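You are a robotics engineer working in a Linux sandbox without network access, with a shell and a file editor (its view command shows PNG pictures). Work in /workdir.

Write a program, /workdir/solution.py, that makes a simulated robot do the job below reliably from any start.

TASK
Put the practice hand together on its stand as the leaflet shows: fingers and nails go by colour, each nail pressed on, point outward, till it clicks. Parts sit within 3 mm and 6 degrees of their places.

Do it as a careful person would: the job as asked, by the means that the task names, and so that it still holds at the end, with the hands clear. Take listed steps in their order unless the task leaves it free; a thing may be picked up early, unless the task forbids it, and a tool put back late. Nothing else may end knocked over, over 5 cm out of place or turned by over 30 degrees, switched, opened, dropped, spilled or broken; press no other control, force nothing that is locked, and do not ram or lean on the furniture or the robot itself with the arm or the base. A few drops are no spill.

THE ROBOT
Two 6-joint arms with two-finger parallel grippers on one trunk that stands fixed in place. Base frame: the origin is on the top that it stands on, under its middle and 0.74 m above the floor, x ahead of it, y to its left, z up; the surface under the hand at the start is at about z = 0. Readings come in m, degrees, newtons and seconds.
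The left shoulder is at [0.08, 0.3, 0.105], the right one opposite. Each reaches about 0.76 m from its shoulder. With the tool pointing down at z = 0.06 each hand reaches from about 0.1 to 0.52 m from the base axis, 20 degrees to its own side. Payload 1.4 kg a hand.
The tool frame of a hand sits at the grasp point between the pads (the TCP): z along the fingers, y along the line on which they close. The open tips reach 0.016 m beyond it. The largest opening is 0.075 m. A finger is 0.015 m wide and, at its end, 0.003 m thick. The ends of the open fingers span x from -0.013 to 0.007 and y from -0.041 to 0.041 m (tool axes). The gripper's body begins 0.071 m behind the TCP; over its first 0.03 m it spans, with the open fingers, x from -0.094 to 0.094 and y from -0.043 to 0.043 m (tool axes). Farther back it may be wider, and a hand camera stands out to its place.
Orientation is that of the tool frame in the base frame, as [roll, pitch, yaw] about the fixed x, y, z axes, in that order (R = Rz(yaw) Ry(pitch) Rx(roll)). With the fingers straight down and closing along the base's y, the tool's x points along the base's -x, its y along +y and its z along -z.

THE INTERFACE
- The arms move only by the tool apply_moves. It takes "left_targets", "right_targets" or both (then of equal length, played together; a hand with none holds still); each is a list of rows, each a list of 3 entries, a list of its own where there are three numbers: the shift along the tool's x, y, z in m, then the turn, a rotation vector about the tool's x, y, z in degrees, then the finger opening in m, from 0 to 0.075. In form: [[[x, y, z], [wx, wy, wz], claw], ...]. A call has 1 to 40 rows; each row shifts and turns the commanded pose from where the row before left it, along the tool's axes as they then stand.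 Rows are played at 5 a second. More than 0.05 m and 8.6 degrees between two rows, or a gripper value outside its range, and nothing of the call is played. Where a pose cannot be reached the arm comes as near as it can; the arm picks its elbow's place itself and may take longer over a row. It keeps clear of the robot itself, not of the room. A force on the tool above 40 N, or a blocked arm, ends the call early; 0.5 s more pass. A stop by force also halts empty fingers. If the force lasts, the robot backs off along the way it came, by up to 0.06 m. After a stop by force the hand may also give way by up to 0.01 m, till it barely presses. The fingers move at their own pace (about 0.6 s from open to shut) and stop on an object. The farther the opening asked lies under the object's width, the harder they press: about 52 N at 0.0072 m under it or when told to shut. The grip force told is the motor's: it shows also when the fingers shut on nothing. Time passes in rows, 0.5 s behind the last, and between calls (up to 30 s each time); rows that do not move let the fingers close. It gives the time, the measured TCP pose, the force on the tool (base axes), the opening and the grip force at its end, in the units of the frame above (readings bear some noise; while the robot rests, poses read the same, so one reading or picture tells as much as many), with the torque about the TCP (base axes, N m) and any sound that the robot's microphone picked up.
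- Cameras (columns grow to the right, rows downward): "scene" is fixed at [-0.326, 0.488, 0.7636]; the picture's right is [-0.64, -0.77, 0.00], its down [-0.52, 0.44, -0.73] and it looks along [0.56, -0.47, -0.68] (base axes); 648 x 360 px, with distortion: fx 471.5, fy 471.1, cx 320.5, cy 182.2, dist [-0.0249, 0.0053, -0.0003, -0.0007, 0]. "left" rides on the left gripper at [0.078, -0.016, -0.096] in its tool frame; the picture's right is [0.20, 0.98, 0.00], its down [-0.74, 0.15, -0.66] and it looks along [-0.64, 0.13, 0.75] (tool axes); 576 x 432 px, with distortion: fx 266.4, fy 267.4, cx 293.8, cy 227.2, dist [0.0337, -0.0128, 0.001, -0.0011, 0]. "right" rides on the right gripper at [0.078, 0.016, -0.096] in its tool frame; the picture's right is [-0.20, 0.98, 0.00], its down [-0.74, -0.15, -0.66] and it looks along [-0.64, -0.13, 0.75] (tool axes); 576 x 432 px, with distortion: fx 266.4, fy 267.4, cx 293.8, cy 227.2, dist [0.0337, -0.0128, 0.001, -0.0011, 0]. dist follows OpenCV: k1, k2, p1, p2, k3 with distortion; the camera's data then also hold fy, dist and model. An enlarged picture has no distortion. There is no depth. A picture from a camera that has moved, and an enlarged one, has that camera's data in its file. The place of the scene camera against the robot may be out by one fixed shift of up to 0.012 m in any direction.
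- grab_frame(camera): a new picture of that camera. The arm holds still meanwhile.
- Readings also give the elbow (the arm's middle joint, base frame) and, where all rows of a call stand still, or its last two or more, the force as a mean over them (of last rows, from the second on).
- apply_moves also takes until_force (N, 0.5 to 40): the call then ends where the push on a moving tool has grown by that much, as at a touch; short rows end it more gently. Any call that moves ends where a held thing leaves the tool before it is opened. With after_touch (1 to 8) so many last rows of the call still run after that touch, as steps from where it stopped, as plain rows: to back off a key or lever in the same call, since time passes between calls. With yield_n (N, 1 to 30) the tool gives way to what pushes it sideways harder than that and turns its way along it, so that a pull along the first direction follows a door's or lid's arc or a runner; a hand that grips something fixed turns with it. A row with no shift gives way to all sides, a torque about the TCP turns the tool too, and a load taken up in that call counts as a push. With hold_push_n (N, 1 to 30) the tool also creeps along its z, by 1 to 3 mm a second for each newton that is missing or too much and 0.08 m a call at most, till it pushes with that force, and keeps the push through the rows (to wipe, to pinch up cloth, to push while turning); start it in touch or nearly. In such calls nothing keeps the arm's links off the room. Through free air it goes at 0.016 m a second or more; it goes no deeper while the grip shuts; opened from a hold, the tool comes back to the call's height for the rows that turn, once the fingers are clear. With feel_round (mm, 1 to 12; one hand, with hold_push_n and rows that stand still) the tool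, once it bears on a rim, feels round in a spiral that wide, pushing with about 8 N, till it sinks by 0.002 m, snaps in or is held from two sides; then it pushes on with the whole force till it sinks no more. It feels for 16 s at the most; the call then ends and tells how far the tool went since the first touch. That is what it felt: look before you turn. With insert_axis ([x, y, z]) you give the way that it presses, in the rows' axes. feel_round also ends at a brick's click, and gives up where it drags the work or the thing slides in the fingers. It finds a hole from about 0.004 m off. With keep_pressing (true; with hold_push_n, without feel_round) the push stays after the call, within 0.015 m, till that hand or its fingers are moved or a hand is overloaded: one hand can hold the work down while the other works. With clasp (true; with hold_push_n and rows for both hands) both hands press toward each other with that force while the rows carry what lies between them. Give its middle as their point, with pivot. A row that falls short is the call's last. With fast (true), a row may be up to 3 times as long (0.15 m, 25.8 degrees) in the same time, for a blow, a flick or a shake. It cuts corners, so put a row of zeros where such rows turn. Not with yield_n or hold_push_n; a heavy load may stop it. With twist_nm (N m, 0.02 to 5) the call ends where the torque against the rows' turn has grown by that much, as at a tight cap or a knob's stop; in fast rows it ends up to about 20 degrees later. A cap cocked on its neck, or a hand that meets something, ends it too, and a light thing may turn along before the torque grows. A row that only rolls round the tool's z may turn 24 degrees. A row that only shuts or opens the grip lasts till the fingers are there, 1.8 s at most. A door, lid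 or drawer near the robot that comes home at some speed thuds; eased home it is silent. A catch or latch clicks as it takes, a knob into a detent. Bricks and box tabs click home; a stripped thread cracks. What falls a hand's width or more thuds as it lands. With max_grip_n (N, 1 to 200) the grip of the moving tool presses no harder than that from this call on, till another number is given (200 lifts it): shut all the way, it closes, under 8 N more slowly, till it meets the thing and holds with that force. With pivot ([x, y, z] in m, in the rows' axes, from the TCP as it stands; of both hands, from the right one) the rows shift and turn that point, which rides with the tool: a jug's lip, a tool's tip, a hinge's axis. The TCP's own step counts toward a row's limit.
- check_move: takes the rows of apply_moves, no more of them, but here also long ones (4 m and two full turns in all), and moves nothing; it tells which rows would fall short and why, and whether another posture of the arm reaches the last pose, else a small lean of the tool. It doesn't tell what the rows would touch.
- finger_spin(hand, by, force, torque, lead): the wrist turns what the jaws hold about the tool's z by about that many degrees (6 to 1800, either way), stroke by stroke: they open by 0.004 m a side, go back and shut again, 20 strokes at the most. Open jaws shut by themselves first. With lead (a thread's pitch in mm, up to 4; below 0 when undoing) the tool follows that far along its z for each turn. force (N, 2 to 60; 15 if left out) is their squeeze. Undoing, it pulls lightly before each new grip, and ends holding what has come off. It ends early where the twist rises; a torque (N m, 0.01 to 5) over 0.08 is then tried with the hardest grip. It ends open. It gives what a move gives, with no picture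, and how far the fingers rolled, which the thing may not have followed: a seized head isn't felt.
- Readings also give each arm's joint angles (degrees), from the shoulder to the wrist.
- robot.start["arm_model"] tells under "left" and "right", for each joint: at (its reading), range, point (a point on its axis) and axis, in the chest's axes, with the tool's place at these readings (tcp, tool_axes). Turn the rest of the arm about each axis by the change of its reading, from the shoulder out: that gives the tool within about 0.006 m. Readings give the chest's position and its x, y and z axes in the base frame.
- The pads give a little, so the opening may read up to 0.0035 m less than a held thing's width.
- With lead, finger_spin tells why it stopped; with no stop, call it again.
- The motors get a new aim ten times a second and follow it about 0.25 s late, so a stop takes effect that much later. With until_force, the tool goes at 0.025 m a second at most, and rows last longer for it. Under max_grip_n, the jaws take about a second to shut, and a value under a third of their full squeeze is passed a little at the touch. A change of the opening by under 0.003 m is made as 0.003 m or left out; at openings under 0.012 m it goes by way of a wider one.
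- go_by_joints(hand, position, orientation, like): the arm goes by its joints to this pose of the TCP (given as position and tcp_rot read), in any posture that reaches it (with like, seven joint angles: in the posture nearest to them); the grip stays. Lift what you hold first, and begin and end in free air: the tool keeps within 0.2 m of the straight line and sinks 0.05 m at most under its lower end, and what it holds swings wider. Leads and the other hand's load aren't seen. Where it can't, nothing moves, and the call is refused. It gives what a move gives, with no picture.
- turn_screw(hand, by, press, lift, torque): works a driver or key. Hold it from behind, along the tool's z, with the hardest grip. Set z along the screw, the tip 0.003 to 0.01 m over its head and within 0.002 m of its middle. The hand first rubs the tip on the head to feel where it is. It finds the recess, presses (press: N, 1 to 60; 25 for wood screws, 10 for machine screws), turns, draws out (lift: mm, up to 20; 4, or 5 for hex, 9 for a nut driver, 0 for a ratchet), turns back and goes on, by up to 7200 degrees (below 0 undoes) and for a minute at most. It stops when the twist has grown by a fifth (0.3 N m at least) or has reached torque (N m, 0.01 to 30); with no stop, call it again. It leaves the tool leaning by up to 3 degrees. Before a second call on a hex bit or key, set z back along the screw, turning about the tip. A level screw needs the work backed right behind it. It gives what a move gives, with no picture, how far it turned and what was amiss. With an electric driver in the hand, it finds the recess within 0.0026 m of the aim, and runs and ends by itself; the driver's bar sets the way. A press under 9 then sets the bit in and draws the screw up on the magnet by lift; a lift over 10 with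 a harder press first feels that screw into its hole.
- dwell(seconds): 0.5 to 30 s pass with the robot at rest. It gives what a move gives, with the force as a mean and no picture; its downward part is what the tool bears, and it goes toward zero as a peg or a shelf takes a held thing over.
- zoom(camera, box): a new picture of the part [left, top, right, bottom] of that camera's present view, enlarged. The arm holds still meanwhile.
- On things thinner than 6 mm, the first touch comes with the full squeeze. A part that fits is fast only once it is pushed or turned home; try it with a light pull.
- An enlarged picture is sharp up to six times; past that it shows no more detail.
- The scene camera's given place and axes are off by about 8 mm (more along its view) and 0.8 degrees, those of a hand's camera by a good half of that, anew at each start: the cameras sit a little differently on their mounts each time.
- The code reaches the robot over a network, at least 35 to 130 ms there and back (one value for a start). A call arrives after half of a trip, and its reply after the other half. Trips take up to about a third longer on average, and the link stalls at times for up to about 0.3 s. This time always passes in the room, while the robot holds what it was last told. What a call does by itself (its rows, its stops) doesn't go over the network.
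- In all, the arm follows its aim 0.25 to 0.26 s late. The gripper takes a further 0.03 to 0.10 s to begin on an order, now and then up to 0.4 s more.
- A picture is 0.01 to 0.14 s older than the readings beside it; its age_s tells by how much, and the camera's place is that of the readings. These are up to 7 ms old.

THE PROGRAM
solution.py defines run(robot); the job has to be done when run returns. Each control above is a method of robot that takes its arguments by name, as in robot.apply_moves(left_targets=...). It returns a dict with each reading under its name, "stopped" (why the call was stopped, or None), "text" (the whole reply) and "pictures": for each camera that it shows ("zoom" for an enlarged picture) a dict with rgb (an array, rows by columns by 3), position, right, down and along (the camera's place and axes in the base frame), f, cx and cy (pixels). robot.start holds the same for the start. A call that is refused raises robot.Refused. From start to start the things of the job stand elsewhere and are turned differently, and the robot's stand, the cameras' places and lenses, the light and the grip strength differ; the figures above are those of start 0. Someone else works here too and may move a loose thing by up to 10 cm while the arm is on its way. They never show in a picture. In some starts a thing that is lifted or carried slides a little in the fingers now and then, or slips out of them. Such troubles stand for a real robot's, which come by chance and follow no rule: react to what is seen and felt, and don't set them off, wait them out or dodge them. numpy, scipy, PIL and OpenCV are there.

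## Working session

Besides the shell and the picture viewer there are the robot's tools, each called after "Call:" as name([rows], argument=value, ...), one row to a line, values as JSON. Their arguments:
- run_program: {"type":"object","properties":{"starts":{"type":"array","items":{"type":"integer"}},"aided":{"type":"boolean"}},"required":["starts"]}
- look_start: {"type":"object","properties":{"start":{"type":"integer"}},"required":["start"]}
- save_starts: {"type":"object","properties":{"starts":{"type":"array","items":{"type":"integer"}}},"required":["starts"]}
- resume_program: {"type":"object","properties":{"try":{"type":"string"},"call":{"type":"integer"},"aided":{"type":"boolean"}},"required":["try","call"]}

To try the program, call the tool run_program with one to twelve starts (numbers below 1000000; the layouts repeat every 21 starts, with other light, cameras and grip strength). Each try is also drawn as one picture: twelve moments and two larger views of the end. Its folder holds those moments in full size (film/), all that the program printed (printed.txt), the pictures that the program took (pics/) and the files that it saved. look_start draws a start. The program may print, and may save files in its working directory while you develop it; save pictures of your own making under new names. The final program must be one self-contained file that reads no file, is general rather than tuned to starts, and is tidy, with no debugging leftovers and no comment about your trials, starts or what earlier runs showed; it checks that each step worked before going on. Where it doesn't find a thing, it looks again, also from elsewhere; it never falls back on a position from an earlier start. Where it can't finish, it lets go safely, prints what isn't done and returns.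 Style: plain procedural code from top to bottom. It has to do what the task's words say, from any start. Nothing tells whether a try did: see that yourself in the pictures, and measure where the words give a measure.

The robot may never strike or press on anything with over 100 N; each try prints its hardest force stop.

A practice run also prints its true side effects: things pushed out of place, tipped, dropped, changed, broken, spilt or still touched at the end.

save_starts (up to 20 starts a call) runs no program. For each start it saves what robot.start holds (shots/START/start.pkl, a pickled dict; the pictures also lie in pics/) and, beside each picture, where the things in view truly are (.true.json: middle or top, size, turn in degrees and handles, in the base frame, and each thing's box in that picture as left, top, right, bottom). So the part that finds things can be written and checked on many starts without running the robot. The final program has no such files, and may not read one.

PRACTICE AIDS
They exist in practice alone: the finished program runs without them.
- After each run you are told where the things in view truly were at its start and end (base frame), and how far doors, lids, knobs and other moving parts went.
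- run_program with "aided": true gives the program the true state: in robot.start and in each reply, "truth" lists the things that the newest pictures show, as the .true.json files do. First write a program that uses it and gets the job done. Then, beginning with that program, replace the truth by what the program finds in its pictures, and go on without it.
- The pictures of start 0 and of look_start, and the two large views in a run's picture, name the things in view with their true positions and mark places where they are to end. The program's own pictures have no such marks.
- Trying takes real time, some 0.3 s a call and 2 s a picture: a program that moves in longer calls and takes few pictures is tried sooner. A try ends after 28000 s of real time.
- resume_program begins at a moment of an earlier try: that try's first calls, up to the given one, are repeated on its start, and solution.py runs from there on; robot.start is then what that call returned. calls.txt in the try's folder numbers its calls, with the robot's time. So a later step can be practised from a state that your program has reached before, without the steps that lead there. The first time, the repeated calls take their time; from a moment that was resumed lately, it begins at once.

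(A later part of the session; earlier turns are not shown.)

```bash
cd /workdir; cat src/85_handling.py
```

```text
# ---------------------------------------------------------------- handling

def reaches(arm, tool):
    return joint_room(readings_for(arm, tool)) > -JOINT_RESERVE / 2


def above(arm, tool, height):
    """A pose straight above a tool pose, or one drawn back from there where the arm cannot reach that."""
    ways = [raised(tool @ shift(z=-share * height), (1 - 0.7 * share) * height) for share in (0, 0.35, 0.7, 1)]
    return next((way for way in ways if reaches(arm, way)), tool)


def come_over(job, arm, body, tool):
    """Travel to above a tool pose for a part."""
    park(job, other_arm(job, arm))
    arm.tried = tool
    low = above(arm, tool, HANDLING[body.kind].rise)
    travel(job, arm, path_through(arm, [above(arm, low, 0.025)])[0])


def rise(job, arm, height):
    """Lift the tool straight, or by shoulder and elbow where a joint's limit forbids that."""
    tools = line_between(tool_pose(arm), above(arm, tool_pose(arm), height), 0.008)
    path = readings_for(arm, tools)
    if len(path) < 2 or joint_room(path).min() < -JOINT_RESERVE:
        slopes = point_slopes(arm, TIP)[Z] * (0, 1, 1, 0, 0, 0)
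        path = np.linspace(arm.q, np.clip(arm.q + height * slopes / (slopes @ slopes), JOINT_LOW, JOINT_HIGH), 6)[1:]
    follow(job, arm, path)


def expect(job, arm, body):
    """Look at a thing that the next move depends on, if it should show."""
    if len(marks_in_view(job, arm.camera, body).points) < 12 or look_at(job, arm.camera, body):
        return
    loosen(job, body, spread(4, 4, 1, 1, 1, 2))
    if not look_at(job, arm.camera, body, least_match=0.7):
        body.seen = False
        raise Setback(f"the {body.name} is not where it was")


def check_load(job, arm):
    """Measure how a part lies in the jaws, where it may have slid or swung. If that fails, it is to be put down."""
    body = arm.load
    for slide in (1, 4):
        loosen(job, body, slide * spread(0.8, 0.05, 0.8, 0.6, 3, 0.3), PAD)
        if look_at(job, arm.camera, body, least_match=0.45 + 0.06 * slide):
            return True
    arm.misses += 50
    return False


def shut_on(job, arm, body, least, most, squeeze):
    """Shut the jaws on a part, and see that they stop within a range of openings."""
    arm.gape = arm.grip
    set_opening(job, arm, 0.0, squeeze)
    say('shut', arm.opening * 1000, tr(body))
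    if not least < arm.opening < most:
        body.seen = False
        raise Setback(f"the jaws missed the {body.name}")
    arm.width, arm.misses, body.seated, body.clicked = arm.opening, 0, False, False
    attach(job, body, arm, spread(0.8, 0.5, 0.8, 6, 3, 3))


def square_up(body, site):
    """Take in that the pads have turned and shifted a part until a site of it lies evenly between them."""
    across = (body.pose @ site)[:3, Y]
    turn = np.cross(across, (0, np.sign(across[Y]), 0))
    body.pose = nudged(shift(*PAD), np.r_[0, 0, 0, turn]) @ shift(*-PAD) @ body.pose
    body.pose = shift(y=-(body.pose @ site)[Y, 3]) @ body.pose


def take_hold(job, arm, body, width):
    """Take a part across its middle, where it is about so wide."""
    shut_on(job, arm, body, 0.7 * width - 2 * MM, width + 4 * MM, HANDLING[body.kind].squeeze)
    middle = carry(inverse(body.pose), [PAD])[0] * (0, 1, 0) + middle_of(body) * (0, 0, 1)
    body.pose = shift(y=-carry(body.pose, [middle])[0, Y]) @ body.pose
    if body.kind == "palm":
        square_up(body, shift(*middle) @ spin(Z, np.pi / 2))
        body.shape = palm_shape(arm.opening / MM)


def reach_down(job, arm, body, grasp, opening, short):
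    """Bring the jaws by eye to a pose in a part's frame. Over a short last stretch they may touch it."""
    arm.grip, job.handled = opening, job.handled + 1
    come_over(job, arm, body, body.pose @ grasp)
    expect(job, arm, body)
    glide(job, arm, above(arm, body.pose @ grasp, HANDLING[body.kind].rise))
    look_at(job, arm.camera, body)
    glide(job, arm, raised(body.pose @ grasp, short + MM), 0.006)
    home_in(job, arm, PAD, carry(body.pose @ grasp, [PAD])[0], 0.5 * MM if short or body.kind == "nail" else MM, short)
    if short:
        sink(job, arm, short)


def pick(job, arm, body, grasp, width):
    reach_down(job, arm, body, grasp, opening_for(width), 0)
    take_hold(job, arm, body, width)
    rise(job, arm, HANDLING[body.kind].rise)
    check_load(job, arm)


def let_go(job, arm):
    """Open the jaws, draw the lower one out if it lies under the part, rise and see how the part lies."""
    body = arm.load
    set_opening(job, arm, min(arm.width + (0.02 if body.kind == "palm" else 0.009), arm.gape))
    detach(job, arm, np.zeros(6))
    loosen(job, body, spread(1, 1, 2, 4, 4, 3), spot_at(arm, PAD))
    if abs(tool_pose(arm)[Z, Y]) > 0.55:
        glide(job, arm, tool_pose(arm) @ shift(z=-0.022), 0.004, free=False)
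    review(job, arm, body)


def review(job, arm, body):
    """Rise clear of a part that was worked on, and look at it."""
    rise(job, arm, HANDLING[body.kind].rise)
    set_opening(job, arm, max(arm.grip, 0.05))
    if body.kind == "nail" and length(offset_of(body)[:3]) < 0.02:
        loosen(job, body.parent, spread(0.3, 0.3, 0.1, 0.3, 1, 2))
        body.parent.seen = look_at(job, arm.camera, body.parent)
    body.seen = look_at(job, arm.camera, body, least_match=0.75 if body.kind == "nail" else 0.55)
    if body.seen:
        body.seated = in_seat(body)
        say('review', body.name, mmdeg(offset_of(body)), toff(body))
        settle(job, body)


def put_down(job, arm, spot):
    """Put the load down at a pose, unless it swings so far on the way that another has to be chosen."""
    body, held = arm.load, arm.load.pose
    come_over(job, arm, body, spot @ inverse(held))
    check_load(job, arm)
    if length(step_between(held, body.pose)[3:]) < 10 * DEG:
        glide(job, arm, raised(spot @ inverse(body.pose), 0.015))
        lower_load(job, arm)


def lower_load(job, arm):
    """Set the load down on whatever lies straight below it."""
    def room_below():
        points = np.vstack([corners_of(arm.load), carry(tool_pose(arm), jaw_points(arm.opening))])
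        return (points[:, Z] - heights[cells_of(points, FINE)]).min()

    heights = survey_room(job).heights
    glide(job, arm, raised(tool_pose(arm), 4 * MM - room_below()), 0.006)
    sink(job, arm, room_below() + MM)
    let_go(job, arm)


def share_in_view(job, arm, q, body):
    """What share of a body's marks, the sharp ones counting most, an arm's camera would see at joint angles."""
    present, arm.q = arm.q, q
    line = marks_in_view(job, arm.camera, body)
    arm.q = present
    return np.sum(line.noise ** -2.0) / sum(part.count * part.noise ** -2 for part in body.shape.marks)


def approach_seat(job, arm, seat):
    """Come over a seat, on the way looking at its parent from a place where the load does not hide it."""
    body = arm.load
    park(job, other_arm(job, arm))
    loosen(job, body.parent, spread(0.7, 0.7, 0, 0, 0, 0.4))
    steps = job.random.uniform(-1, 1, (400, 6)) * spread(110, 110, 20, 15, 15, 20) * np.linspace(0, 1, 400)[:, None] ** 0.6
    q = readings_for(arm, raised(nudged(place_of(body.parent) @ seat @ inverse(body.pose), steps), 0.05))
    usable = joint_room(q) > 0
    usable[usable] = travel_gaps(job, survey_room(job), arm, q[usable])[0] > 0.012
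    tried = np.flatnonzero(usable)[::usable.sum() // 50 + 1]
    if len(tried):
        shares = np.array([share_in_view(job, arm, q[k], body.parent) for k in tried])
        best = tried[np.argmax(np.sqrt(np.minimum(shares, 0.5)) - 2 * length(steps[tried, :3]) - 0.2 * length(steps[tried, 3:]))]
        say('peek', body.name, '%.2f' % shares[0], 'best %.0f' % (1000 * length(steps[best, :3])), '%.2f' % shares[tried == best][0])
        travel(job, arm, q[best])
        expect(job, arm, body.parent)
    come_over(job, arm, body, place_of(body.parent) @ seat @ inverse(body.pose))


def aim_at_seat(job, arm, seat, wary):
    """Bring the held part from above its parent to just over a seat on it, by eye. If wary, the parent has to show."""
    body = arm.load
    handling = HANDLING[body.kind]

    def goal():
        return place_of(body.parent) @ seat

    glide(job, arm, raised(goal() @ inverse(body.pose), handling.rise))
    if not check_load(job, arm):
        raise Setback(f"the {body.name} has shifted in the jaws")
    if wary:
        expect(job, arm, body.parent)
    else:
        look_at(job, arm.camera, body.parent)
    glide(job, arm, raised(goal() @ inverse(body.pose), handling.hover + MM), 0.006)
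    for again in (True, False):
        key, drop = carry(body.pose, [handling.key])[0], 3.5 * MM
        home_in(job, arm, key, carry(raised(goal(), handling.hover - drop), [handling.key])[0], 0.25 * MM, drop)
        if again:
            look_at(job, arm.camera, body.parent)
    return key


def offset_of(body):
    """How far a part is shifted and turned from its seat, in the seat's axes."""
    key = shift(*HANDLING[body.kind].key)
    return step_between(key, inverse(seat_of(body)) @ place_of(body) @ key)


def in_seat(body):
    if body.parent is None or body.parent.pose is None:
        return False
    offset = offset_of(body)
    highest, steepest = 6.5 * MM, 14 * DEG
    if body.kind == "nail":
        # Let go with its tab on the rim, a nail tips onto its point. In the slot it may be wedged as steeply.
        highest, steepest = 4.5 * MM if body.hand else (7.5 - 9 * abs(offset[3])) * MM, 25 * DEG
    return length(offset[:2]) < 4 * MM and offset[Z] < highest and length(offset[3:5] / (steepest, 14 * DEG)) < 1


def caught(body):
    """Whether a finger's ball is so deep in its socket that lifting it could take the palm along."""
    offset = offset_of(body)
    return body.kind == "finger" and length(offset[:2]) < 9 * MM and offset[Z] < 8 * MM and length(offset[3:5]) < 25 * DEG


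def set_in(job, arm, seat):
    """Lower the held palm onto its pins, or the held finger into its socket; where it sticks, try a little aside."""
    body = arm.load
    inward = 0.7 * (body.kind == "finger")
    for retry, (across, along) in enumerate(((0, 0), (0, -1.8), (0, 1.8), (1.8, 0), (-1.8, 0), (0, -3.6))):
        key = aim_at_seat(job, arm, seat @ shift(across * MM, (along - inward) * MM), retry)
        sink(job, arm, 8 * MM)
        glide(job, arm, raised(place_of(body.parent) @ seat @ inverse(body.pose), -MM), 0.003, free=False)
        press(job, arm, key, (3, 6))
        if body.kind == "finger":
            loosen(job, body, spread(1, 0.1, 1, 1, 5, 1), PAD)
            look_at(job, arm.camera, body)
        say('set in', across, along, mmdeg(offset_of(body)), toff(body))
        if offset_of(body)[Z] < 8 * MM:
            let_go(job, arm)
            return
        loosen(job, body.parent, spread(1, 1, 0, 0, 0, 0.5))
        glide(job, arm, raised(place_of(body.parent) @ seat @ inverse(body.pose), HANDLING[body.kind].rise), 0.006, free=False)
    raise Setback(f"the {body.name} did not go in")


def lies_level(job, arm):
    """Whether the held nail, which may have pivoted on the slot's rim, is seen to lie as its seat has it."""
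    level = check_load(job, arm) and length(offset_of(arm.load)[3:5]) < 5 * DEG
    say('level', level, mmdeg(offset_of(arm.load)), toff(arm.load))
    return level


def press_on(job, arm, seat):
    """Press the held nail's tab into its finger's slot, trying a little to each side if it stands on the rim.

    Pushed hard on the rim, it pivots in the jaws, and it stays as it clicks. So the push grows only while
    the tab sinks and the nail lies level.
    """
    body = arm.load
    for across, along in ((0, 0.5), (0, 1.4), (0, -0.5), (0.9, 0.5), (-0.9, 0.5), (0, 2.2), (0, -1.3)):
        key = aim_at_seat(job, arm, shift(across * MM, along * MM) @ seat, True)
        sink(job, arm, offset_of(body)[Z] - TAB_DEPTH * MM + MM)
        say('before', mmdeg(offset_of(body)), toff(body))
        rim, sunk = max(offset_of(body)[Z], 4.5 * MM), 0.0
        on_target = length(offset_of(body)[:2] / MM - (across, along)) < 2
        for force, needed in zip((7, 10, 12.5, 15, 18, 22, 26, 30, 34), (0, 0, 0, 0, 0.9, 0.9, 1.6, 2.3, 2.3)):
            if body.clicked or not on_target or sunk < needed * MM or sunk > 2.3 * MM and not lies_level(job, arm):
                break
            press(job, arm, key, (force / 2, force))
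            sunk = max(sunk, rim - offset_of(body)[Z])
            say('step', force, body.clicked, mmdeg(offset_of(body)), toff(body))
        say('pressed', across, along, body.clicked, mmdeg(offset_of(body)), toff(body))
        if body.clicked or sunk > 2 * MM:
            let_go(job, arm)
            return
        loosen(job, body.parent, spread(0.2, 0.2, 0.1, 0.3, 0.3, 0.5))
    raise Setback(f"the {body.name} did not go in")


def press_home(job, body):
    """Push a nail that stands in its slot down until it clicks, with the shut jaws right over its tab.

    Their end levels the nail where it lies flat along the nail's back; else a corner has to do.
    """
    turns, tilts, leans = combinations((-90, 90), np.arange(-45, 46, 9), np.arange(-32, 33, 4))
    tools = spin(Z, turns * DEG) @ spin(X, leans * DEG) @ DOWN @ spin(Y, tilts * DEG)
    ends = carry(tools, TIP + np.c_[1.1 + 5.5 * np.sign(-tilts), 1.5 * np.sign(-leans), 0 * tilts][:, None] * MM)[:, 0]
    tools = shift(0, TAB_MIDDLE * MM, NAIL_TOP * MM) @ spin(X, -1.5 * DEG) @ shift(*-ends.T) @ tools
    room, costs = survey_room(job, [body]), 3 * (tilts != 0) + (tilts / 30) ** 2 + (leans / 20) ** 2
    costs = [costs + strain(room, arm, body, seat_of(body) @ tools, JOINT_RESERVE / 2, shut=True) for arm in job.arms]
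    arm, tool = cheapest(job, np.array(costs), tools)
    say('press_home', arm.side, euler(tool))
    offset = offset_of(body)
    reach_down(job, arm, body.parent, shift(offset[X], 0, offset[Z] - MM) @ body.seat @ tool, 0.0, 4 * MM)
    body.seen = False
    press(job, arm, TIP, (2, 5, 10, 15, 20, 24, 28, 32, 35), offset[Z] + 2 * MM)
    loosen(job, body, spread(0.5, 0.5, 3, 3, 3, 1) + np.abs(offset))
    review(job, arm, body)


def straighten(job, body):
    """Swivel a finger in its socket until it lies and points the way it should."""
    body.nudges += 1
    grasps, room = grasps_of(body), survey_room(job, family_of(job, body))
    costs = [seat_costs(room, arm, body, grasps.tools, JOINT_RESERVE / 2)[2] + grasps.costs for arm in job.arms]
    arm, grasp = cheapest(job, np.array(costs), grasps.tools)
    reach_down(job, arm, body, grasp, opening_for(HANDLING["finger"].width), 0)
    look_at(job, arm.camera, body.parent)
    take_hold(job, arm, body, HANDLING["finger"].width)
    check_load(job, arm)
    glide(job, arm, seat_of(body) @ inverse(body.pose), 0.003, free=False)
    home_in(job, arm, PAD, carry(seat_of(body) @ inverse(body.pose), [PAD])[0], 0.5 * MM)
    let_go(job, arm)


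def deliver(job, plan, arm):
    """Seat the held part, or else put it down where a better grasp can take it."""
    body = arm.load
    grasp = inverse(body.pose)
    seating = seat_costs(plan.seat_room, arm, body, grasp[None], JOINT_RESERVE / 2)[:, 0]
    spots, resting = ways_down(plan, body)
    resting += strain(plan.room, arm, body, spots @ grasp, JOINT_RESERVE / 2) + 2 * length(spots[:, :3, 3] - place_of(body)[:3, 3])
    say('deliver', euler(grasp), 'seat', seating.min().round(1), 'rest', resting.min().round(1), euler(spots[resting.argmin()])[[0, 1, 4, 5]])
    if not np.isfinite(min(seating.min() + arm.misses, resting.min())):
        lower_load(job, arm)
    elif resting.min() < seating.min() + 2 * arm.misses:
        put_down(job, arm, spots[resting.argmin()])
    else:
        seat = seats_for(body)[0][seating.argmin()]
        arm.misses += 1
        approach_seat(job, arm, seat)
        (press_on if body.kind == "nail" else set_in)(job, arm, seat)
```

```bash
cd /workdir; cat src/75_finding.py; cat src/90_job.py src/95_run.py
```

```text
# ---------------------------------------------------------------- finding things

NAIL_AT_REST = shift(z=5.9 * MM) @ spin(X, -24 * DEG)
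NAIL_AREA = 350 * MM ** 2
VIEW_NOISE = np.diag(spread(0.7, 0.7, 0.7, 0.4, 0.4, 0.4) ** 2)


def rolled(body, rolls):
    """Poses in which a part touches a level top while it is rolled about its length by some degrees."""
    poses = spin(Y, np.array(rolls) * DEG)
    return raised(poses, -carry(poses, body.shape.corners)[..., Z].min(-1))


def rests_of(body):
    """The ways in which a thing can lie on a level top, the usual one first."""
    if body.kind == "nail":
        return [NAIL_AT_REST, *rolled(body, (0, -42, 42, -170, 170))]
    return [np.eye(4), *rolled(body, (-90, 90, -131, 131, 180) if body.kind == "finger" else ())]


def floors_under(job, point):
    """The heights of the level tops that a part round a point may lie on."""
    floors = [0.0]
    for body, height in ((job.stand, PLATE_TOP), (job.holder, HOLDER_TOP)):
        if body.pose is not None:
            outside = (np.abs(carry(inverse(body.pose), [point])[0]) - body.shape.corners.max(0))[:2].max()
            floors = floors * bool(outside > -0.015) + [height * MM] * bool(outside < 0.015)
    return floors


def resting_poses(job, body, point, turn):
    """The poses in which a thing can lie over a point with its y axis turned by an angle."""
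    floors = floors_under(job, point) if body.parent else [0.0]
    rests = [raised(rest, floor) for floor in floors for rest in rests_of(body)]
    if body.kind == "nail" and HOLDER_TOP * MM in floors:
        rests.append(shift(z=POST_TOP * MM))
    return shift(*point[:2]) @ spin(Z, turn) @ np.array(rests)


def settle(job, body):
    """Take in that a thing which was seen in its seat, or lying as usual on a top, is borne by it."""
    if body.seated:
        learn(job, body.parent, body, body.seat, HANDLING[body.kind].fit)
        return
    rests = resting_poses(job, body, body.pose[:3, 3], heading(body.pose))
    misses = length((step_between(body.pose, rests) / spread(1, 1, 4, *[13 if body.kind == "nail" else 4] * 2, 1))[:, 2:5])
    rest = rests[misses.argmin()]
    if misses.min() < 1:
        tilt = 5 if body.kind == "nail" or rest[Z, Z] < 0.9 else 0.2
        learn(job, job.trunk, body, rest, certainty(np.inf, np.inf, 0.2 + tilt / 10, tilt, tilt, np.inf))


def guesses_at(job, view, body, pose):
    """The ways in which a thing can lie so as to show where it was spotted."""
    turns = heading(pose) + np.pi * np.arange(2 if body.kind in ("stand", "holder", "nail") else 1)
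    if body is job.stand and job.palm.seated:
        turns = turns[np.cos(turns - heading(body.pose)) > 0]
    poses = np.vstack([resting_poses(job, body, pose[:3, 3], turn) for turn in turns])
    middle, *others = carry(np.vstack([[pose], poses]), body.shape.probes[0].points).mean(1)
    sight = middle - view.pose[:3, 3]
    poses[:, :3, 3] += middle - others + np.outer((others - middle)[:, Z] / min(sight[Z], -0.03), sight)
    return list(poses)


def fit_views(job, views, body, pose, spreads):
    """Fit a guess at a body's pose to one view after another. Its score is the mean quality of the fits."""
    covariance, score, fit = np.diag(spreads ** 2), 0.0, None
    for view in views:
        axes = block_diag(*[view.pose[:3, :3]] * 2)
        fit = fit_outline(job, view, body, inverse(view.pose) @ pose, axes.T @ covariance @ axes + VIEW_NOISE)
        if fit:
            information = tempered(fit)
            information = axes @ np.linalg.solve(np.eye(6) + information @ VIEW_NOISE, information) @ axes.T
            gain = covariance @ np.linalg.solve(np.eye(6) + information @ covariance, information)
            pose = nudged(pose, gain @ step_between(pose, view.pose @ fit.seen))
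            covariance = covariance - gain @ covariance
            score += (fit.quality - 0.005 * fit.surprise ** 2) / len(views)
    sound = bool(fit) and fit.match > 0.55 and fit.count > 0.2 * sum(part.count for part in body.shape.marks)
    return Record(pose=pose, score=score, fit=fit, sound=sound)


def best_of(guesses):
    """The best guess, with its lead over those that are turned much otherwise."""
    best = max(guesses, key=lambda guess: guess.score)
    rivals = [guess.score for guess in guesses if length(step_between(best.pose, guess.pose)[3:]) > 25 * DEG]
    best.lead = best.score - max(rivals, default=0)
    return best


def evidence_in(job, view, body, middle):
    """A smaller copy of a view that tells for each pixel what it counts for a nail's shell, or its tab, to lie there."""
    small = Record(pose=view.pose, focal=view.focal / 3, centre=(view.centre - 1) / 3, size=view.size // 3)
    colour, table = (cv2.resize(view.signs[sort], small.size.tolist(), interpolation=cv2.INTER_AREA)
                     for sort in (body.colour, "table"))
    eye, rays = view.pose[:3, 3], rays_of(small, np.moveaxis(np.indices(small.size), 0, -1).swapaxes(0, 1))
    shows = in_sight(job, eye, eye + length(middle - eye) * rays.reshape(-1, 3), [body] + [arm.jaws for arm in job.arms])
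    share = (shows.reshape(colour.shape) | (colour > 0)) * (length(middle - eye) / small.focal) ** 2 / NAIL_AREA
    small.worths = np.array([np.maximum(colour, 0.5 * colour), -0.7 * (colour + np.maximum(table, 0))]) * share
    return small


def coverage(evidence, body, poses):
    """How well a nail's shell and tab, drawn at each of some poses, cover what the views show of them."""
    scores = np.zeros(len(poses))
    for small in evidence:
        before_camera = inverse(small.pose) @ poses
        outlines = [(16 * project(small, carry(before_camera, part))).astype(np.int32) for part in body.shape.parts]
        for k, pose in enumerate(before_camera):
            canvas = np.full(small.worths.shape[1:], 2, np.uint8)
            for part in (0, 1) if pose[:3, Z] @ pose[:3, 3] > 0 else (1, 0):
                cv2.fillConvexPoly(canvas, cv2.convexHull(outlines[part][k]), part, cv2.LINE_8, 4)
            scores[k] += small.worths[0][canvas == 0].sum() + small.worths[1][canvas == 1].sum()
    return scores / len(evidence)


def ray_to_nail(view, body):
    """The direction in which a view shows the middle of a nail's patch of colour."""
    pixels = np.argwhere(view.signs[body.colour] > 0.5)[:, ::-1]
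    sight = view.spotted[:3, 3] - view.pose[:3, 3]
    pixels = pixels[length(np.cross(rays_of(view, pixels), sight)) < 0.022]
    return rays_of(view, np.array(cv2.minAreaRect(pixels.astype(np.float32))[0]))


def fit_nail(job, views, body):
    """A nail may lie anyhow, so try it in all attitudes where the views' lines of sight to it cross."""
    across = np.array([np.eye(3) - np.outer(ray, ray) for ray in (ray_to_nail(view, body) for view in views)])
    middle = np.linalg.lstsq(np.vstack(across), np.hstack([each @ view.pose[:3, 3] for each, view in zip(across, views)]), None)[0]
    evidence = [evidence_in(job, view, body, middle) for view in views]
    turns, pitches, rolls = combinations(np.arange(0, 360, 30), (-24, 0, 24), np.arange(0, 360, 45))
    poses = shift(*middle) @ spin(Z, turns * DEG) @ spin(X, pitches * DEG) @ spin(Y, rolls * DEG) @ shift(z=-3 * MM)
    poses = poses[np.argsort(-coverage(evidence, body, poses))[:24]]
    for share in np.geomspace(1, 0.3, 6):
        steps = job.random.normal(0, share, (len(poses), 8, 6)) * spread(1.5, 1.5, 1.5, 8, 8, 6) * (np.arange(8) > 0)[:, None]
        trials = nudged(poses[:, None], steps)
        scores = coverage(evidence, body, trials.reshape(-1, 4, 4)).reshape(len(poses), -1)
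        poses = trials[np.arange(len(poses)), scores.argmax(1)]
    guesses, spreads = [], spread(2, 2, 2, 9, 9, 8)
    for pose in poses[np.argsort(-scores.max(1))[:8]]:
        guess = fit_views(job, views, body, fit_views(job, views, body, pose, spreads).pose, spreads)
        guess.score += 2 * coverage(evidence, body, guess.pose[None])[0]
        guesses.append(guess)
    return best_of(guesses)


def adopt(job, view, body, guess, spreads):
    """Take a fitted guess for a thing's pose. What sits on the thing is taken to have gone along with it."""
    assume(job, body, guess.pose, spreads)
    if body.parent is None:
        body.pose = resting_poses(job, body, guess.pose[:3, 3], heading(guess.pose))[0]
    learn(job, view.camera, body, guess.fit.seen, tempered(guess.fit))
    view.pose = place_of(view.camera)
    for part in family_of(job, body)[1:]:
        if length(offset_of(part)[:3]) > 4 * MM:
            rebase(job, part, lambda changes: place_of(part.parent, changes) @ part.seat, spread(1, 1, 0.3, 1, 1, 3))
            part.seen = False


def glimpse(job, view, signs, body):
    """Look all over a wide view for a thing, and note where it lies if it shows better than it did before."""
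    pose, score = spot(job, view, signs, body)
    if score > max(0.7 if body.kind == "nail" else 0.3, body.likeness - 0.1):
        spreads = spread(3, 3, 0.5, 1, 1, 4) * (1 + 5 * radius_of(body))
        guess = best_of([fit_views(job, [view], body, start, spreads) for start in guesses_at(job, view, body, pose) if start[Z, Z] > 0.9])
        say('glimpse', body.name, '%.2f' % score, guess.sound, guess.fit and '%.2f %d' % (guess.fit.match, guess.fit.count), euler(guess.pose))
        if guess.sound or guess.fit and (body.kind == "nail" or body.parent and score > 0.6):
            adopt(job, view, body, guess, spread(50, 50, 3, 3, 3, 10) if body.parent else spread(50, 50, 0.3, 0.3, 0.3, 10))
            body.likeness = score
            if guess.sound and body.kind != "nail":
                map_free_space(job, body)
    if score > 0.4 and body.parent:
        rub_out(view, signs, body, pose)


def survey(job, view):
    """Learn from the things that a wide view shows where they were expected, and look all over it for the others."""
    signs = signs_in(job, view)
    map_table(job, view, signs)
    for body in job.things:
        if body.hand:
            continue
        sure = body.seen or body.likeness and body.kind != "nail"
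        if not (sure and observe(job, view, body)):
            if body.pose is not None and likeness(view, signs, body.shape.probes[:1], body.pose) < -0.5:
                body.seen, body.likeness = False, 0.0
            if not body.seen and (not body.seated or body is job.palm):
                glimpse(job, view, signs, body)
        if body.pose is not None:
            rub_out(view, signs, body, body.pose)


def go_to_look(job, points, distance, used, steepness):
    """Bring a hand's camera to look at points from a new side; None if neither can. A hand with a load is preferred."""
    def cost(arm):
        away = length(points.mean(0) - arm.foot)
        return abs(away - 0.35) + 0.2 * tool_pose(arm)[Z, 3] - (arm.load is not None)

    for farther in (1, 1.8):
        for arm in sorted(job.arms, key=cost):
            park(job, other_arm(job, arm))
            direction = take_vantage(job, arm, points, farther * distance, used, steepness)
            if direction is not None:
                used.append(direction)
                return arm.camera
    return None


def sight_of(job, camera, body, pose, margin):
    """An enlarged view of where a thing is thought to be, with its signs and with where the thing was spotted in it."""
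    view = view_of(job, camera, carry(pose, body.shape.corners), margin)
    view.signs = signs_in(job, view)
    for other in job.things:
        if other is not body and other.pose is not None:
            rub_out(view, view.signs, other, place_of(other))
    view.spotted, score = spot(job, view, view.signs, body, 6 * (body.kind == "palm"))
    view.shows = score > 0.4
    return view


def shows_all(view, points):
    return within(view, pixels_of(view, points)).all()


def brightness_at(view, points):
    return np.median(sample(view.image, pixels_of(view, points)).mean(-1), -1)


def pins_show(view, pose):
    """Whether the heads of both pins show where a pose of the stand has them. Only they tell which way it faces."""
    rings = np.array([[ring(PIN_MIDDLE[X], PIN_MIDDLE[Y] + at, PIN_TOP, radius) for at in HOLES] for radius in (1.5, 9)])
    heads, around = brightness_at(view, carry(pose, rings * MM))
    return shows_all(view, carry(pose, rings * MM)) and (heads > 1.15 * around).all()


def slot_shows(job, view, body, pose):
    """Whether a finger's slot is darker than the bed round it where a pose has them, unless something hides it."""
    slot = body.shape.marks[-1]
    middle = slot.corners.mean(0)
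    inside, bed = carry(pose, middle + (slot.corners - middle) * np.array([[(0.3, 0.6, 1)], [(2.4, 0.6, 1)]]))
    if slot.sort != "dark" or not (shows_all(view, bed) and in_sight(job, view.pose[:3, 3], inside, [body]).all()):
        return True
    H.ratio = brightness_at(view, inside) / brightness_at(view, bed)
    return brightness_at(view, inside) < 0.75 * brightness_at(view, bed)


def credible(job, view, body, pose):
    """Whether more than its outline speaks for a pose: pins and slots have to show, and a seated finger is upright."""
    if body is job.stand:
        return job.palm.seated or pins_show(view, pose)
    if body.kind == "finger" and pose[Z, Z] > 0.8:
        return slot_shows(job, view, body, pose)
    if body.kind == "finger" and job.palm.pose is not None:
        return length((carry(pose, [(0, 0, 8 * MM)])[0] - seat_of(body)[:3, 3])[:2]) > 0.015
    return True


def examine(job, body):
    """Go near where a thing is thought to be, and look at it from new sides until it is clear how it lies."""
    is_nail, pose, used, views, poses = body.kind == "nail", body.pose, [], [], [body.pose]
    if body.parent and body.parent.pose is not None and length(offset_of(body)[:3]) < 0.03:
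        poses.append(seat_of(body))
    for left in (3, 2, 1, 0):
        camera = go_to_look(job, carry(pose, body.shape.corners), 0.17 + radius_of(body), used, (45 if is_nail else 55) * DEG)
        if camera is None:
            return False
        doubt = 0 if views else doubt_of(job, camera, body)
        view = sight_of(job, camera, body, pose, 0.02 + 2 * doubt)
        if view.shows and (doubt > radius_of(body) / 3 or not shows_all(view, carry(view.spotted, body.shape.corners))):
            view = sight_of(job, camera, body, view.spotted, 0.02)
        if not view.shows and (is_nail or not body.seated):
            if left < 3 and not views:
                return False
            continue
        views.append(view)
        if is_nail and len(views) == 1:
            pose = view.spotted
            continue
        if is_nail:
            guess = fit_nail(job, views, body)
            clear = guess.sound and guess.score > 1.1 and guess.lead > 0.06 * left
        else:
            poses += guesses_at(job, view, body, view.spotted) + [view.spotted] if view.shows else []
            spreads = spread(2, 2, 2, 7, 7, 6) if body.parent else spread(2, 2, 0.2, 0.5, 0.5, 3)
            guesses = [fit_views(job, views[-2:], body, start, spreads) for start in poses[:2] + poses[:1:-1][:14]]
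            for each in guesses:
                each.score -= 0.1 * (each.pose[Z, Z] < 0.8)
            told = [each for each in guesses if credible(job, view, body, each.pose)]
            guess = best_of(told or guesses)
            whole = body.kind != "finger" or shows_all(view, carry(guess.pose, body.shape.corners))
            clear = guess.sound and (len(views) > 1 or guess.fit.match > 0.75) and (bool(told) and whole or left == 0)
        say('examine', body.name, clear, '%.2f lead %.2f' % (guess.score, guess.lead), euler(guess.pose), tr(body))
        show(job, view, body, guess)
        say('slot', credible(job, view, body, guess.pose), '%.2f' % H.ratio, len(told), len(guesses)) if body.kind == 'finger' else None
        pose = guess.pose
        if clear:
            adopt(job, view, body, guess, spread(4, 4, 3, 3, 3, 4) if body.parent else spread(10, 10, 0.3, 0.3, 0.3, 5))
            body.seen, body.likeness, body.seated = True, 1.0, in_seat(body)
            look_round(job, camera, body)
            settle(job, body)
            map_free_space(job, body)
            return True
    return False


def look_round(job, camera, body):
    """Look also at the things that lie close enough to a loose part to be in the jaws' way."""
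    for other in job.things if body.parent and not body.seated else ():
        if other is not body and other.pose is not None and not other.hand:
            if gap_to_solids(other.shape.solids, carry(inverse(other.pose), corners_of(body))).min() < 0.02:
                look_at(job, camera, other)


def search(job, last_place):
    """Survey one wide view after another: round the last known place, from the scene camera, and from all over."""
    places, used = map_points(0.05).reshape(-1, 3), []
    reach = np.min([length(places - arm.foot) for arm in job.arms], 0)
    places = places[(reach < 0.65) & (reach > 0.12) & (places[:, X] > 0.05)]
    promise = np.exp(-length(places - (places.mean(0) if last_place is None else last_place)) / 0.25)
    for turn in range(10):
        if turn % 5 == (last_place is not None):
            for arm in job.arms:
                park(job, arm)
            survey(job, wide_view(job, job.scene, 3))
        else:
            target = places[(promise * (job.table[cells_of(places, FINE)] + 0.1)).argmax()]
            promise *= 1 - 0.9 * np.exp(-(length(places - target) / 0.2) ** 2)
            camera = go_to_look(job, target[None], 0.33 if job.known[cells_of(target, FINE)] else 0.5, used, 65 * DEG)
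            if camera is None:
                continue
            survey(job, wide_view(job, camera, 2))
        yield


def find(job, body):
    """See a thing from near, searching for it if it is not where it was.

    It may have been moved with what it sat on, and a finger may have come along with the nail in a hand.
    """
    seated = body.seated
    if body.likeness and examine(job, body) and body.seated >= seated:
        return
    if seated:
        body.seated, body.parent.seen = True, False
        find(job, body.parent)
        if examine(job, body):
            return
    for arm in job.arms if body.kind == "finger" else ():
        clear_away(job, arm)
    body.likeness, body.seated = 0.0, False
    for _ in search(job, None if body.pose is None else body.pose[:3, 3]):
        if body.likeness and examine(job, body):
            return
        body.likeness = 0.0
    raise Setback(f"the {body.name} is nowhere to be seen")

# ---------------------------------------------------------------- the job

def new_camera(job, name):
    picture = job.robot.start["pictures"][name]
    camera = new_body(job, name, "camera")
    camera.focal, camera.centre = picture["f"], np.array([picture["cx"], picture["cy"]])
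    camera.size = np.array(picture["rgb"].shape[1::-1], float)
    camera.nominal, camera.gains, camera.brightness = picture_pose(picture), np.ones(3, np.float32), 0.55
    return camera


def add_arm(job, side, foot):
    start = job.robot.start
    read, base = read_pose(start, side), shift(*foot, SHOULDER_HEIGHT)
    opening = float(np.clip(start[side + "_opening"], 0, WIDE_OPEN))
    q = joints_for(base, read)
    arm = Record(side=side, foot=np.r_[foot, 0], base=base, q=q, aim=q, lead=USUAL_LEAD, band=FRICTION_BAND, adrift=True,
                 play=np.zeros(6), errors=np.r_[np.zeros(12), USUAL_FOOTING], opening=opening, grip=opening,
                 slots=claim_slots(job, np.r_[BIAS_SPREAD, SLACK_SPREAD, FOOTING_SPREAD]), load=None, width=0.0, gape=opening, misses=0, tried=None, failures=[],
                 angles=start[side + "_joint angles"])
    job.arms.append(arm)
    arm.jaws = new_body(job, side + " jaws", "jaws")
    assume(job, arm.jaws, np.eye(4), np.zeros(6), arm)
    learn(job, job.trunk, arm.jaws, read, certainty(2.5, 2.5, 2.5, np.inf, np.inf, np.inf))
    arm.camera = new_camera(job, side)
    arm.camera.nominal = inverse(read) @ arm.camera.nominal
    assume(job, arm.camera, arm.camera.nominal, spread(5, 5, 5, 0.4, 0.4, 0.4), arm)


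def new_job(robot):
    job = Record(robot=robot, covariance=np.zeros((0, 0)), bodies=[], arms=[], time=0.0, handled=0, ground=[],
                 random=np.random.default_rng(0))
    job.trunk = new_body(job, "trunk", "trunk", trunk_shape())
    job.trunk.pose = np.eye(4)
    add_arm(job, "left", (0.06, 0.3))
    add_arm(job, "right", (0.06, -0.3))
    job.scene = new_camera(job, "scene")
    assume(job, job.scene, job.scene.nominal, spread(10, 10, 10, 0.7, 0.7, 0.7))
    job.leaflet = new_body(job, "leaflet", "leaflet", leaflet_shape())
    job.stand = new_body(job, "stand", "stand", stand_shape())
    job.holder = new_body(job, "tip holder", "holder", holder_shape())
    job.palm = new_body(job, "palm", "palm", palm_shape())
    job.fingers = [new_body(job, colour + " finger", "finger", finger_shape(colour), colour) for colour in COLOURS]
    job.nails = [new_body(job, colour + " nail", "nail", nail_shape(colour), colour) for colour in COLOURS]
    job.palm.parent, job.palm.seat = job.stand, seat_on_stand()
    for finger, nail in zip(job.fingers, job.nails):
        finger.parent, finger.seat = job.palm, seat_on_palm(finger.colour)
        nail.parent, nail.seat = finger, seat_on_finger(nail.colour)
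    job.part, job.parts = job.palm, [job.palm] + job.fingers + job.nails
    job.things = [job.leaflet, job.stand, job.holder] + job.parts
    job.table = hull_map(np.array([arm.foot for arm in job.arms]), 0.03)
    map_free_space(job)
    return job


# ---------------------------------------------------------------- the steps

STEP_TIME = 1200
JOB_TIME = 6000


def advance(job, body):
    """Take the next step with a part. True once it is seen in its place."""
    if not any(body is each for each in job.things):
        return True
    if body.kind == "nail" and body.clicked and not body.hand:
        merge_nail(job, body)
        return True
    job.part = body
    for each in (body.parent, body):
        if not each.seen and not each.hand:
            find(job, each)
    offset, was_seated, body.seated = offset_of(body), body.seated, in_seat(body) and not body.hand
    say('advance', body.name, mmdeg(offset), 'seated', body.seated, 'clicked', body.clicked, tr(body))
    if was_seated and not body.seated:
        body.seated, body.seen, body.parent.seen = True, False, False
    elif body.parent is not job.stand and not body.parent.seated:
        clear_away(job, body.hand) if body.hand else advance(job, body.parent)
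    elif body.seated and body.kind == "nail":
        press_home(job, body)
    elif body.seated and offset[Z] < 3 * MM and (body is job.palm or abs(offset[5]) < (2 + body.nudges / 2) * DEG):
        return True
    elif not body.hand and caught(body) and (body.seated or body.nudges < 3):
        straighten(job, body)
    else:
        move(job, body)
    return False


def merge_nail(job, nail):
    """From its click on, a nail is seen and handled as a part of its finger, which may have swivelled."""
    finger = nail.parent
    finger.seen &= nail.seen and in_seat(nail)
    finger.shape = finger_shape(nail.colour, inverse(finger.pose) @ nail.pose if finger.seen else nail.seat)
    nail.pose, job.things = None, [body for body in job.things if body is not nail]


def take_up(job, plan, body):
    """Pick up a part in the way that suits how it lies."""
    grasps, costs, width = plan.grasps, plan.held, HANDLING[body.kind].width
    if body.kind == "nail" and body.pose[Z, Z] < -0.5:
        (grasps, costs), width = tab_grasps(), TAB_WIDTH * MM
    elif body.kind == "finger" and body.pose[Z, Z] < 0.7:
        grasps, costs = rolling_grasps(body)
    costs = costs + np.array([strain(plan.room, arm, body, body.pose @ grasps) for arm in job.arms])
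    if body.kind == "nail" and abs(body.pose[Z, X]) > 0.45 or not np.isfinite(costs).any():
        pinch(job, plan, body)
    else:
        arm, grasp = cheapest(job, costs, grasps)
        say('pick', arm.side, euler(grasp), 'cost %.1f' % costs.min())
        pick(job, arm, body, grasp, width)


def move(job, body):
    plan = plan_for(job, body)
    if not body.hand:
        take_up(job, plan, body)
    if not body.hand:
        return
    if body.kind == "nail" and body.pose[Z, Z] > 0.5 and body.hand.width < 2 * TAB_WIDTH * MM and body.hand.misses < 3:
        body.hand.misses += 1
        hand_over(job, plan, body.hand)
    deliver(job, plan, body.hand)


def recover(job):
    """Free the hands from whatever they touch."""
    for arm in job.arms:
        if arm.load is not None and (arm.load.clicked or in_seat(arm.load)):
            let_go(job, arm)
        elif tool_pose(arm)[Z, 3] < 0.08:
            if arm.load is None and arm.grip == 0:
                set_opening(job, arm, arm.opening + 8 * MM)
            rise(job, arm, 0.03)


def persist(job, step, subject, tries):
    """Repeat a step until it reports that it is done, freeing the hands after each setback."""
    troubled, end = False, job.time + STEP_TIME
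    for arm in job.arms:
        arm.failures = []
    for _ in range(tries):
        for arm in job.arms:
            arm.tried = None
        if job.time > end:
            break
        try:
            if troubled:
                troubled = False
                recover(job)
            if step(job, subject):
                return True
        except (Setback, job.robot.Refused) as setback:
            print(f"Setback: {setback}.")
            say('SETBACK', setback)
            troubled = True
            for arm in job.arms:
                arm.failures += [] if arm.tried is None else [arm.tried]
    return False


def wake(job, arm):
    """Draw an arm in without swinging it, find where its camera sits, and lift it above all that may stand about."""
    renew_aim(job, arm)
    pass_through(job, arm, [np.r_[arm.q[0], LOOKOUT[1:]]])
    calibrate_camera(job, arm)
    pass_through(job, arm, [np.r_[arm.q[0], PERCH[1:]], parking(job, arm)])
    return True


def take_stock(job, things):
    """Look about until all things have been glimpsed. The leaflet is the one that the arms must know of."""
    return any(all(body.pose is not None for body in things) for _ in search(job, None)) or job.leaflet.pose is not None


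def learn_arm(job, arm):
    """Learn an arm's errors by looking at the same things in several postures, first from afar."""
    landmarks = [body for body in [job.stand, job.palm] + job.fingers if body.pose is not None]
    nearest = sorted(landmarks, key=lambda body: abs(length(body.pose[:3, 3] - arm.foot) - 0.33))[:3]
    used = []
    park(job, other_arm(job, arm))
    for body, distance in zip(nearest + nearest, (0.33, 0.26, 0.22, 0.22, 0.22)):
        direction = take_vantage(job, arm, corners_of(body), distance, used)
        if direction is not None:
            used.append(direction)
            survey(job, wide_view(job, arm.camera, 1))
            look_at(job, arm.camera, body)
    return True


def check_hand(job, parts):
    """Look over the parts on the stand from two sides. What does not show in its place counts as unseen."""
    used, unseen = [], list(parts)
    for body in parts:
        loosen(job, body, spread(0.5, 0.5, 0.5, 0.5, 0.5, 1.5))
    for _ in range(2):
        camera = go_to_look(job, np.vstack([corners_of(body) for body in parts]), 0.22, used, 55 * DEG)
        for body in parts if camera else ():
            if look_at(job, camera, body):
                unseen = [each for each in unseen if each is not body]
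    for body in unseen:
        body.seen = False
    return True


def clear_away(job, arm):
    if arm.load is not None:
        plan = plan_for(job, arm.load)
        arm.misses = np.inf
        deliver(job, plan, arm)
    park(job, arm)
    return True


def assemble(job):
    """Put each part in its place in the leaflet's order. Returns those that are."""
    done = []
    for body in job.parts:
        if body is job.palm or any(body.parent is each for each in done):
            if persist(job, advance, body, 40 if job.time < JOB_TIME else 1):
                done.append(body)
                say('DONE', body.name, toff(body))
            else:
                say('FAILED', body.name, toff(body))
                for arm in job.arms:
                    persist(job, clear_away, arm, 3)
            checkpoint(job)
    return done


def run(robot):
    job, done = new_job(robot), []
    if all(persist(job, wake, arm, 3) for arm in job.arms) and persist(job, take_stock, job.things, 2):
        for arm in job.arms:
            persist(job, learn_arm, arm, 2)
        checkpoint(job)
        for _ in range(4):
            handled = job.handled
            done = assemble(job)
            if not done or job.handled == handled or job.time > JOB_TIME:
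                break
            persist(job, check_hand, [body for body in done if body.pose is not None], 2)
    for arm in job.arms:
        persist(job, clear_away, arm, 3)
    missing = [body.name for body in job.parts if not any(body is each for each in done)]
    print("Not in place: " + ", ".join(missing) + "." if missing else "The hand is together.")
```

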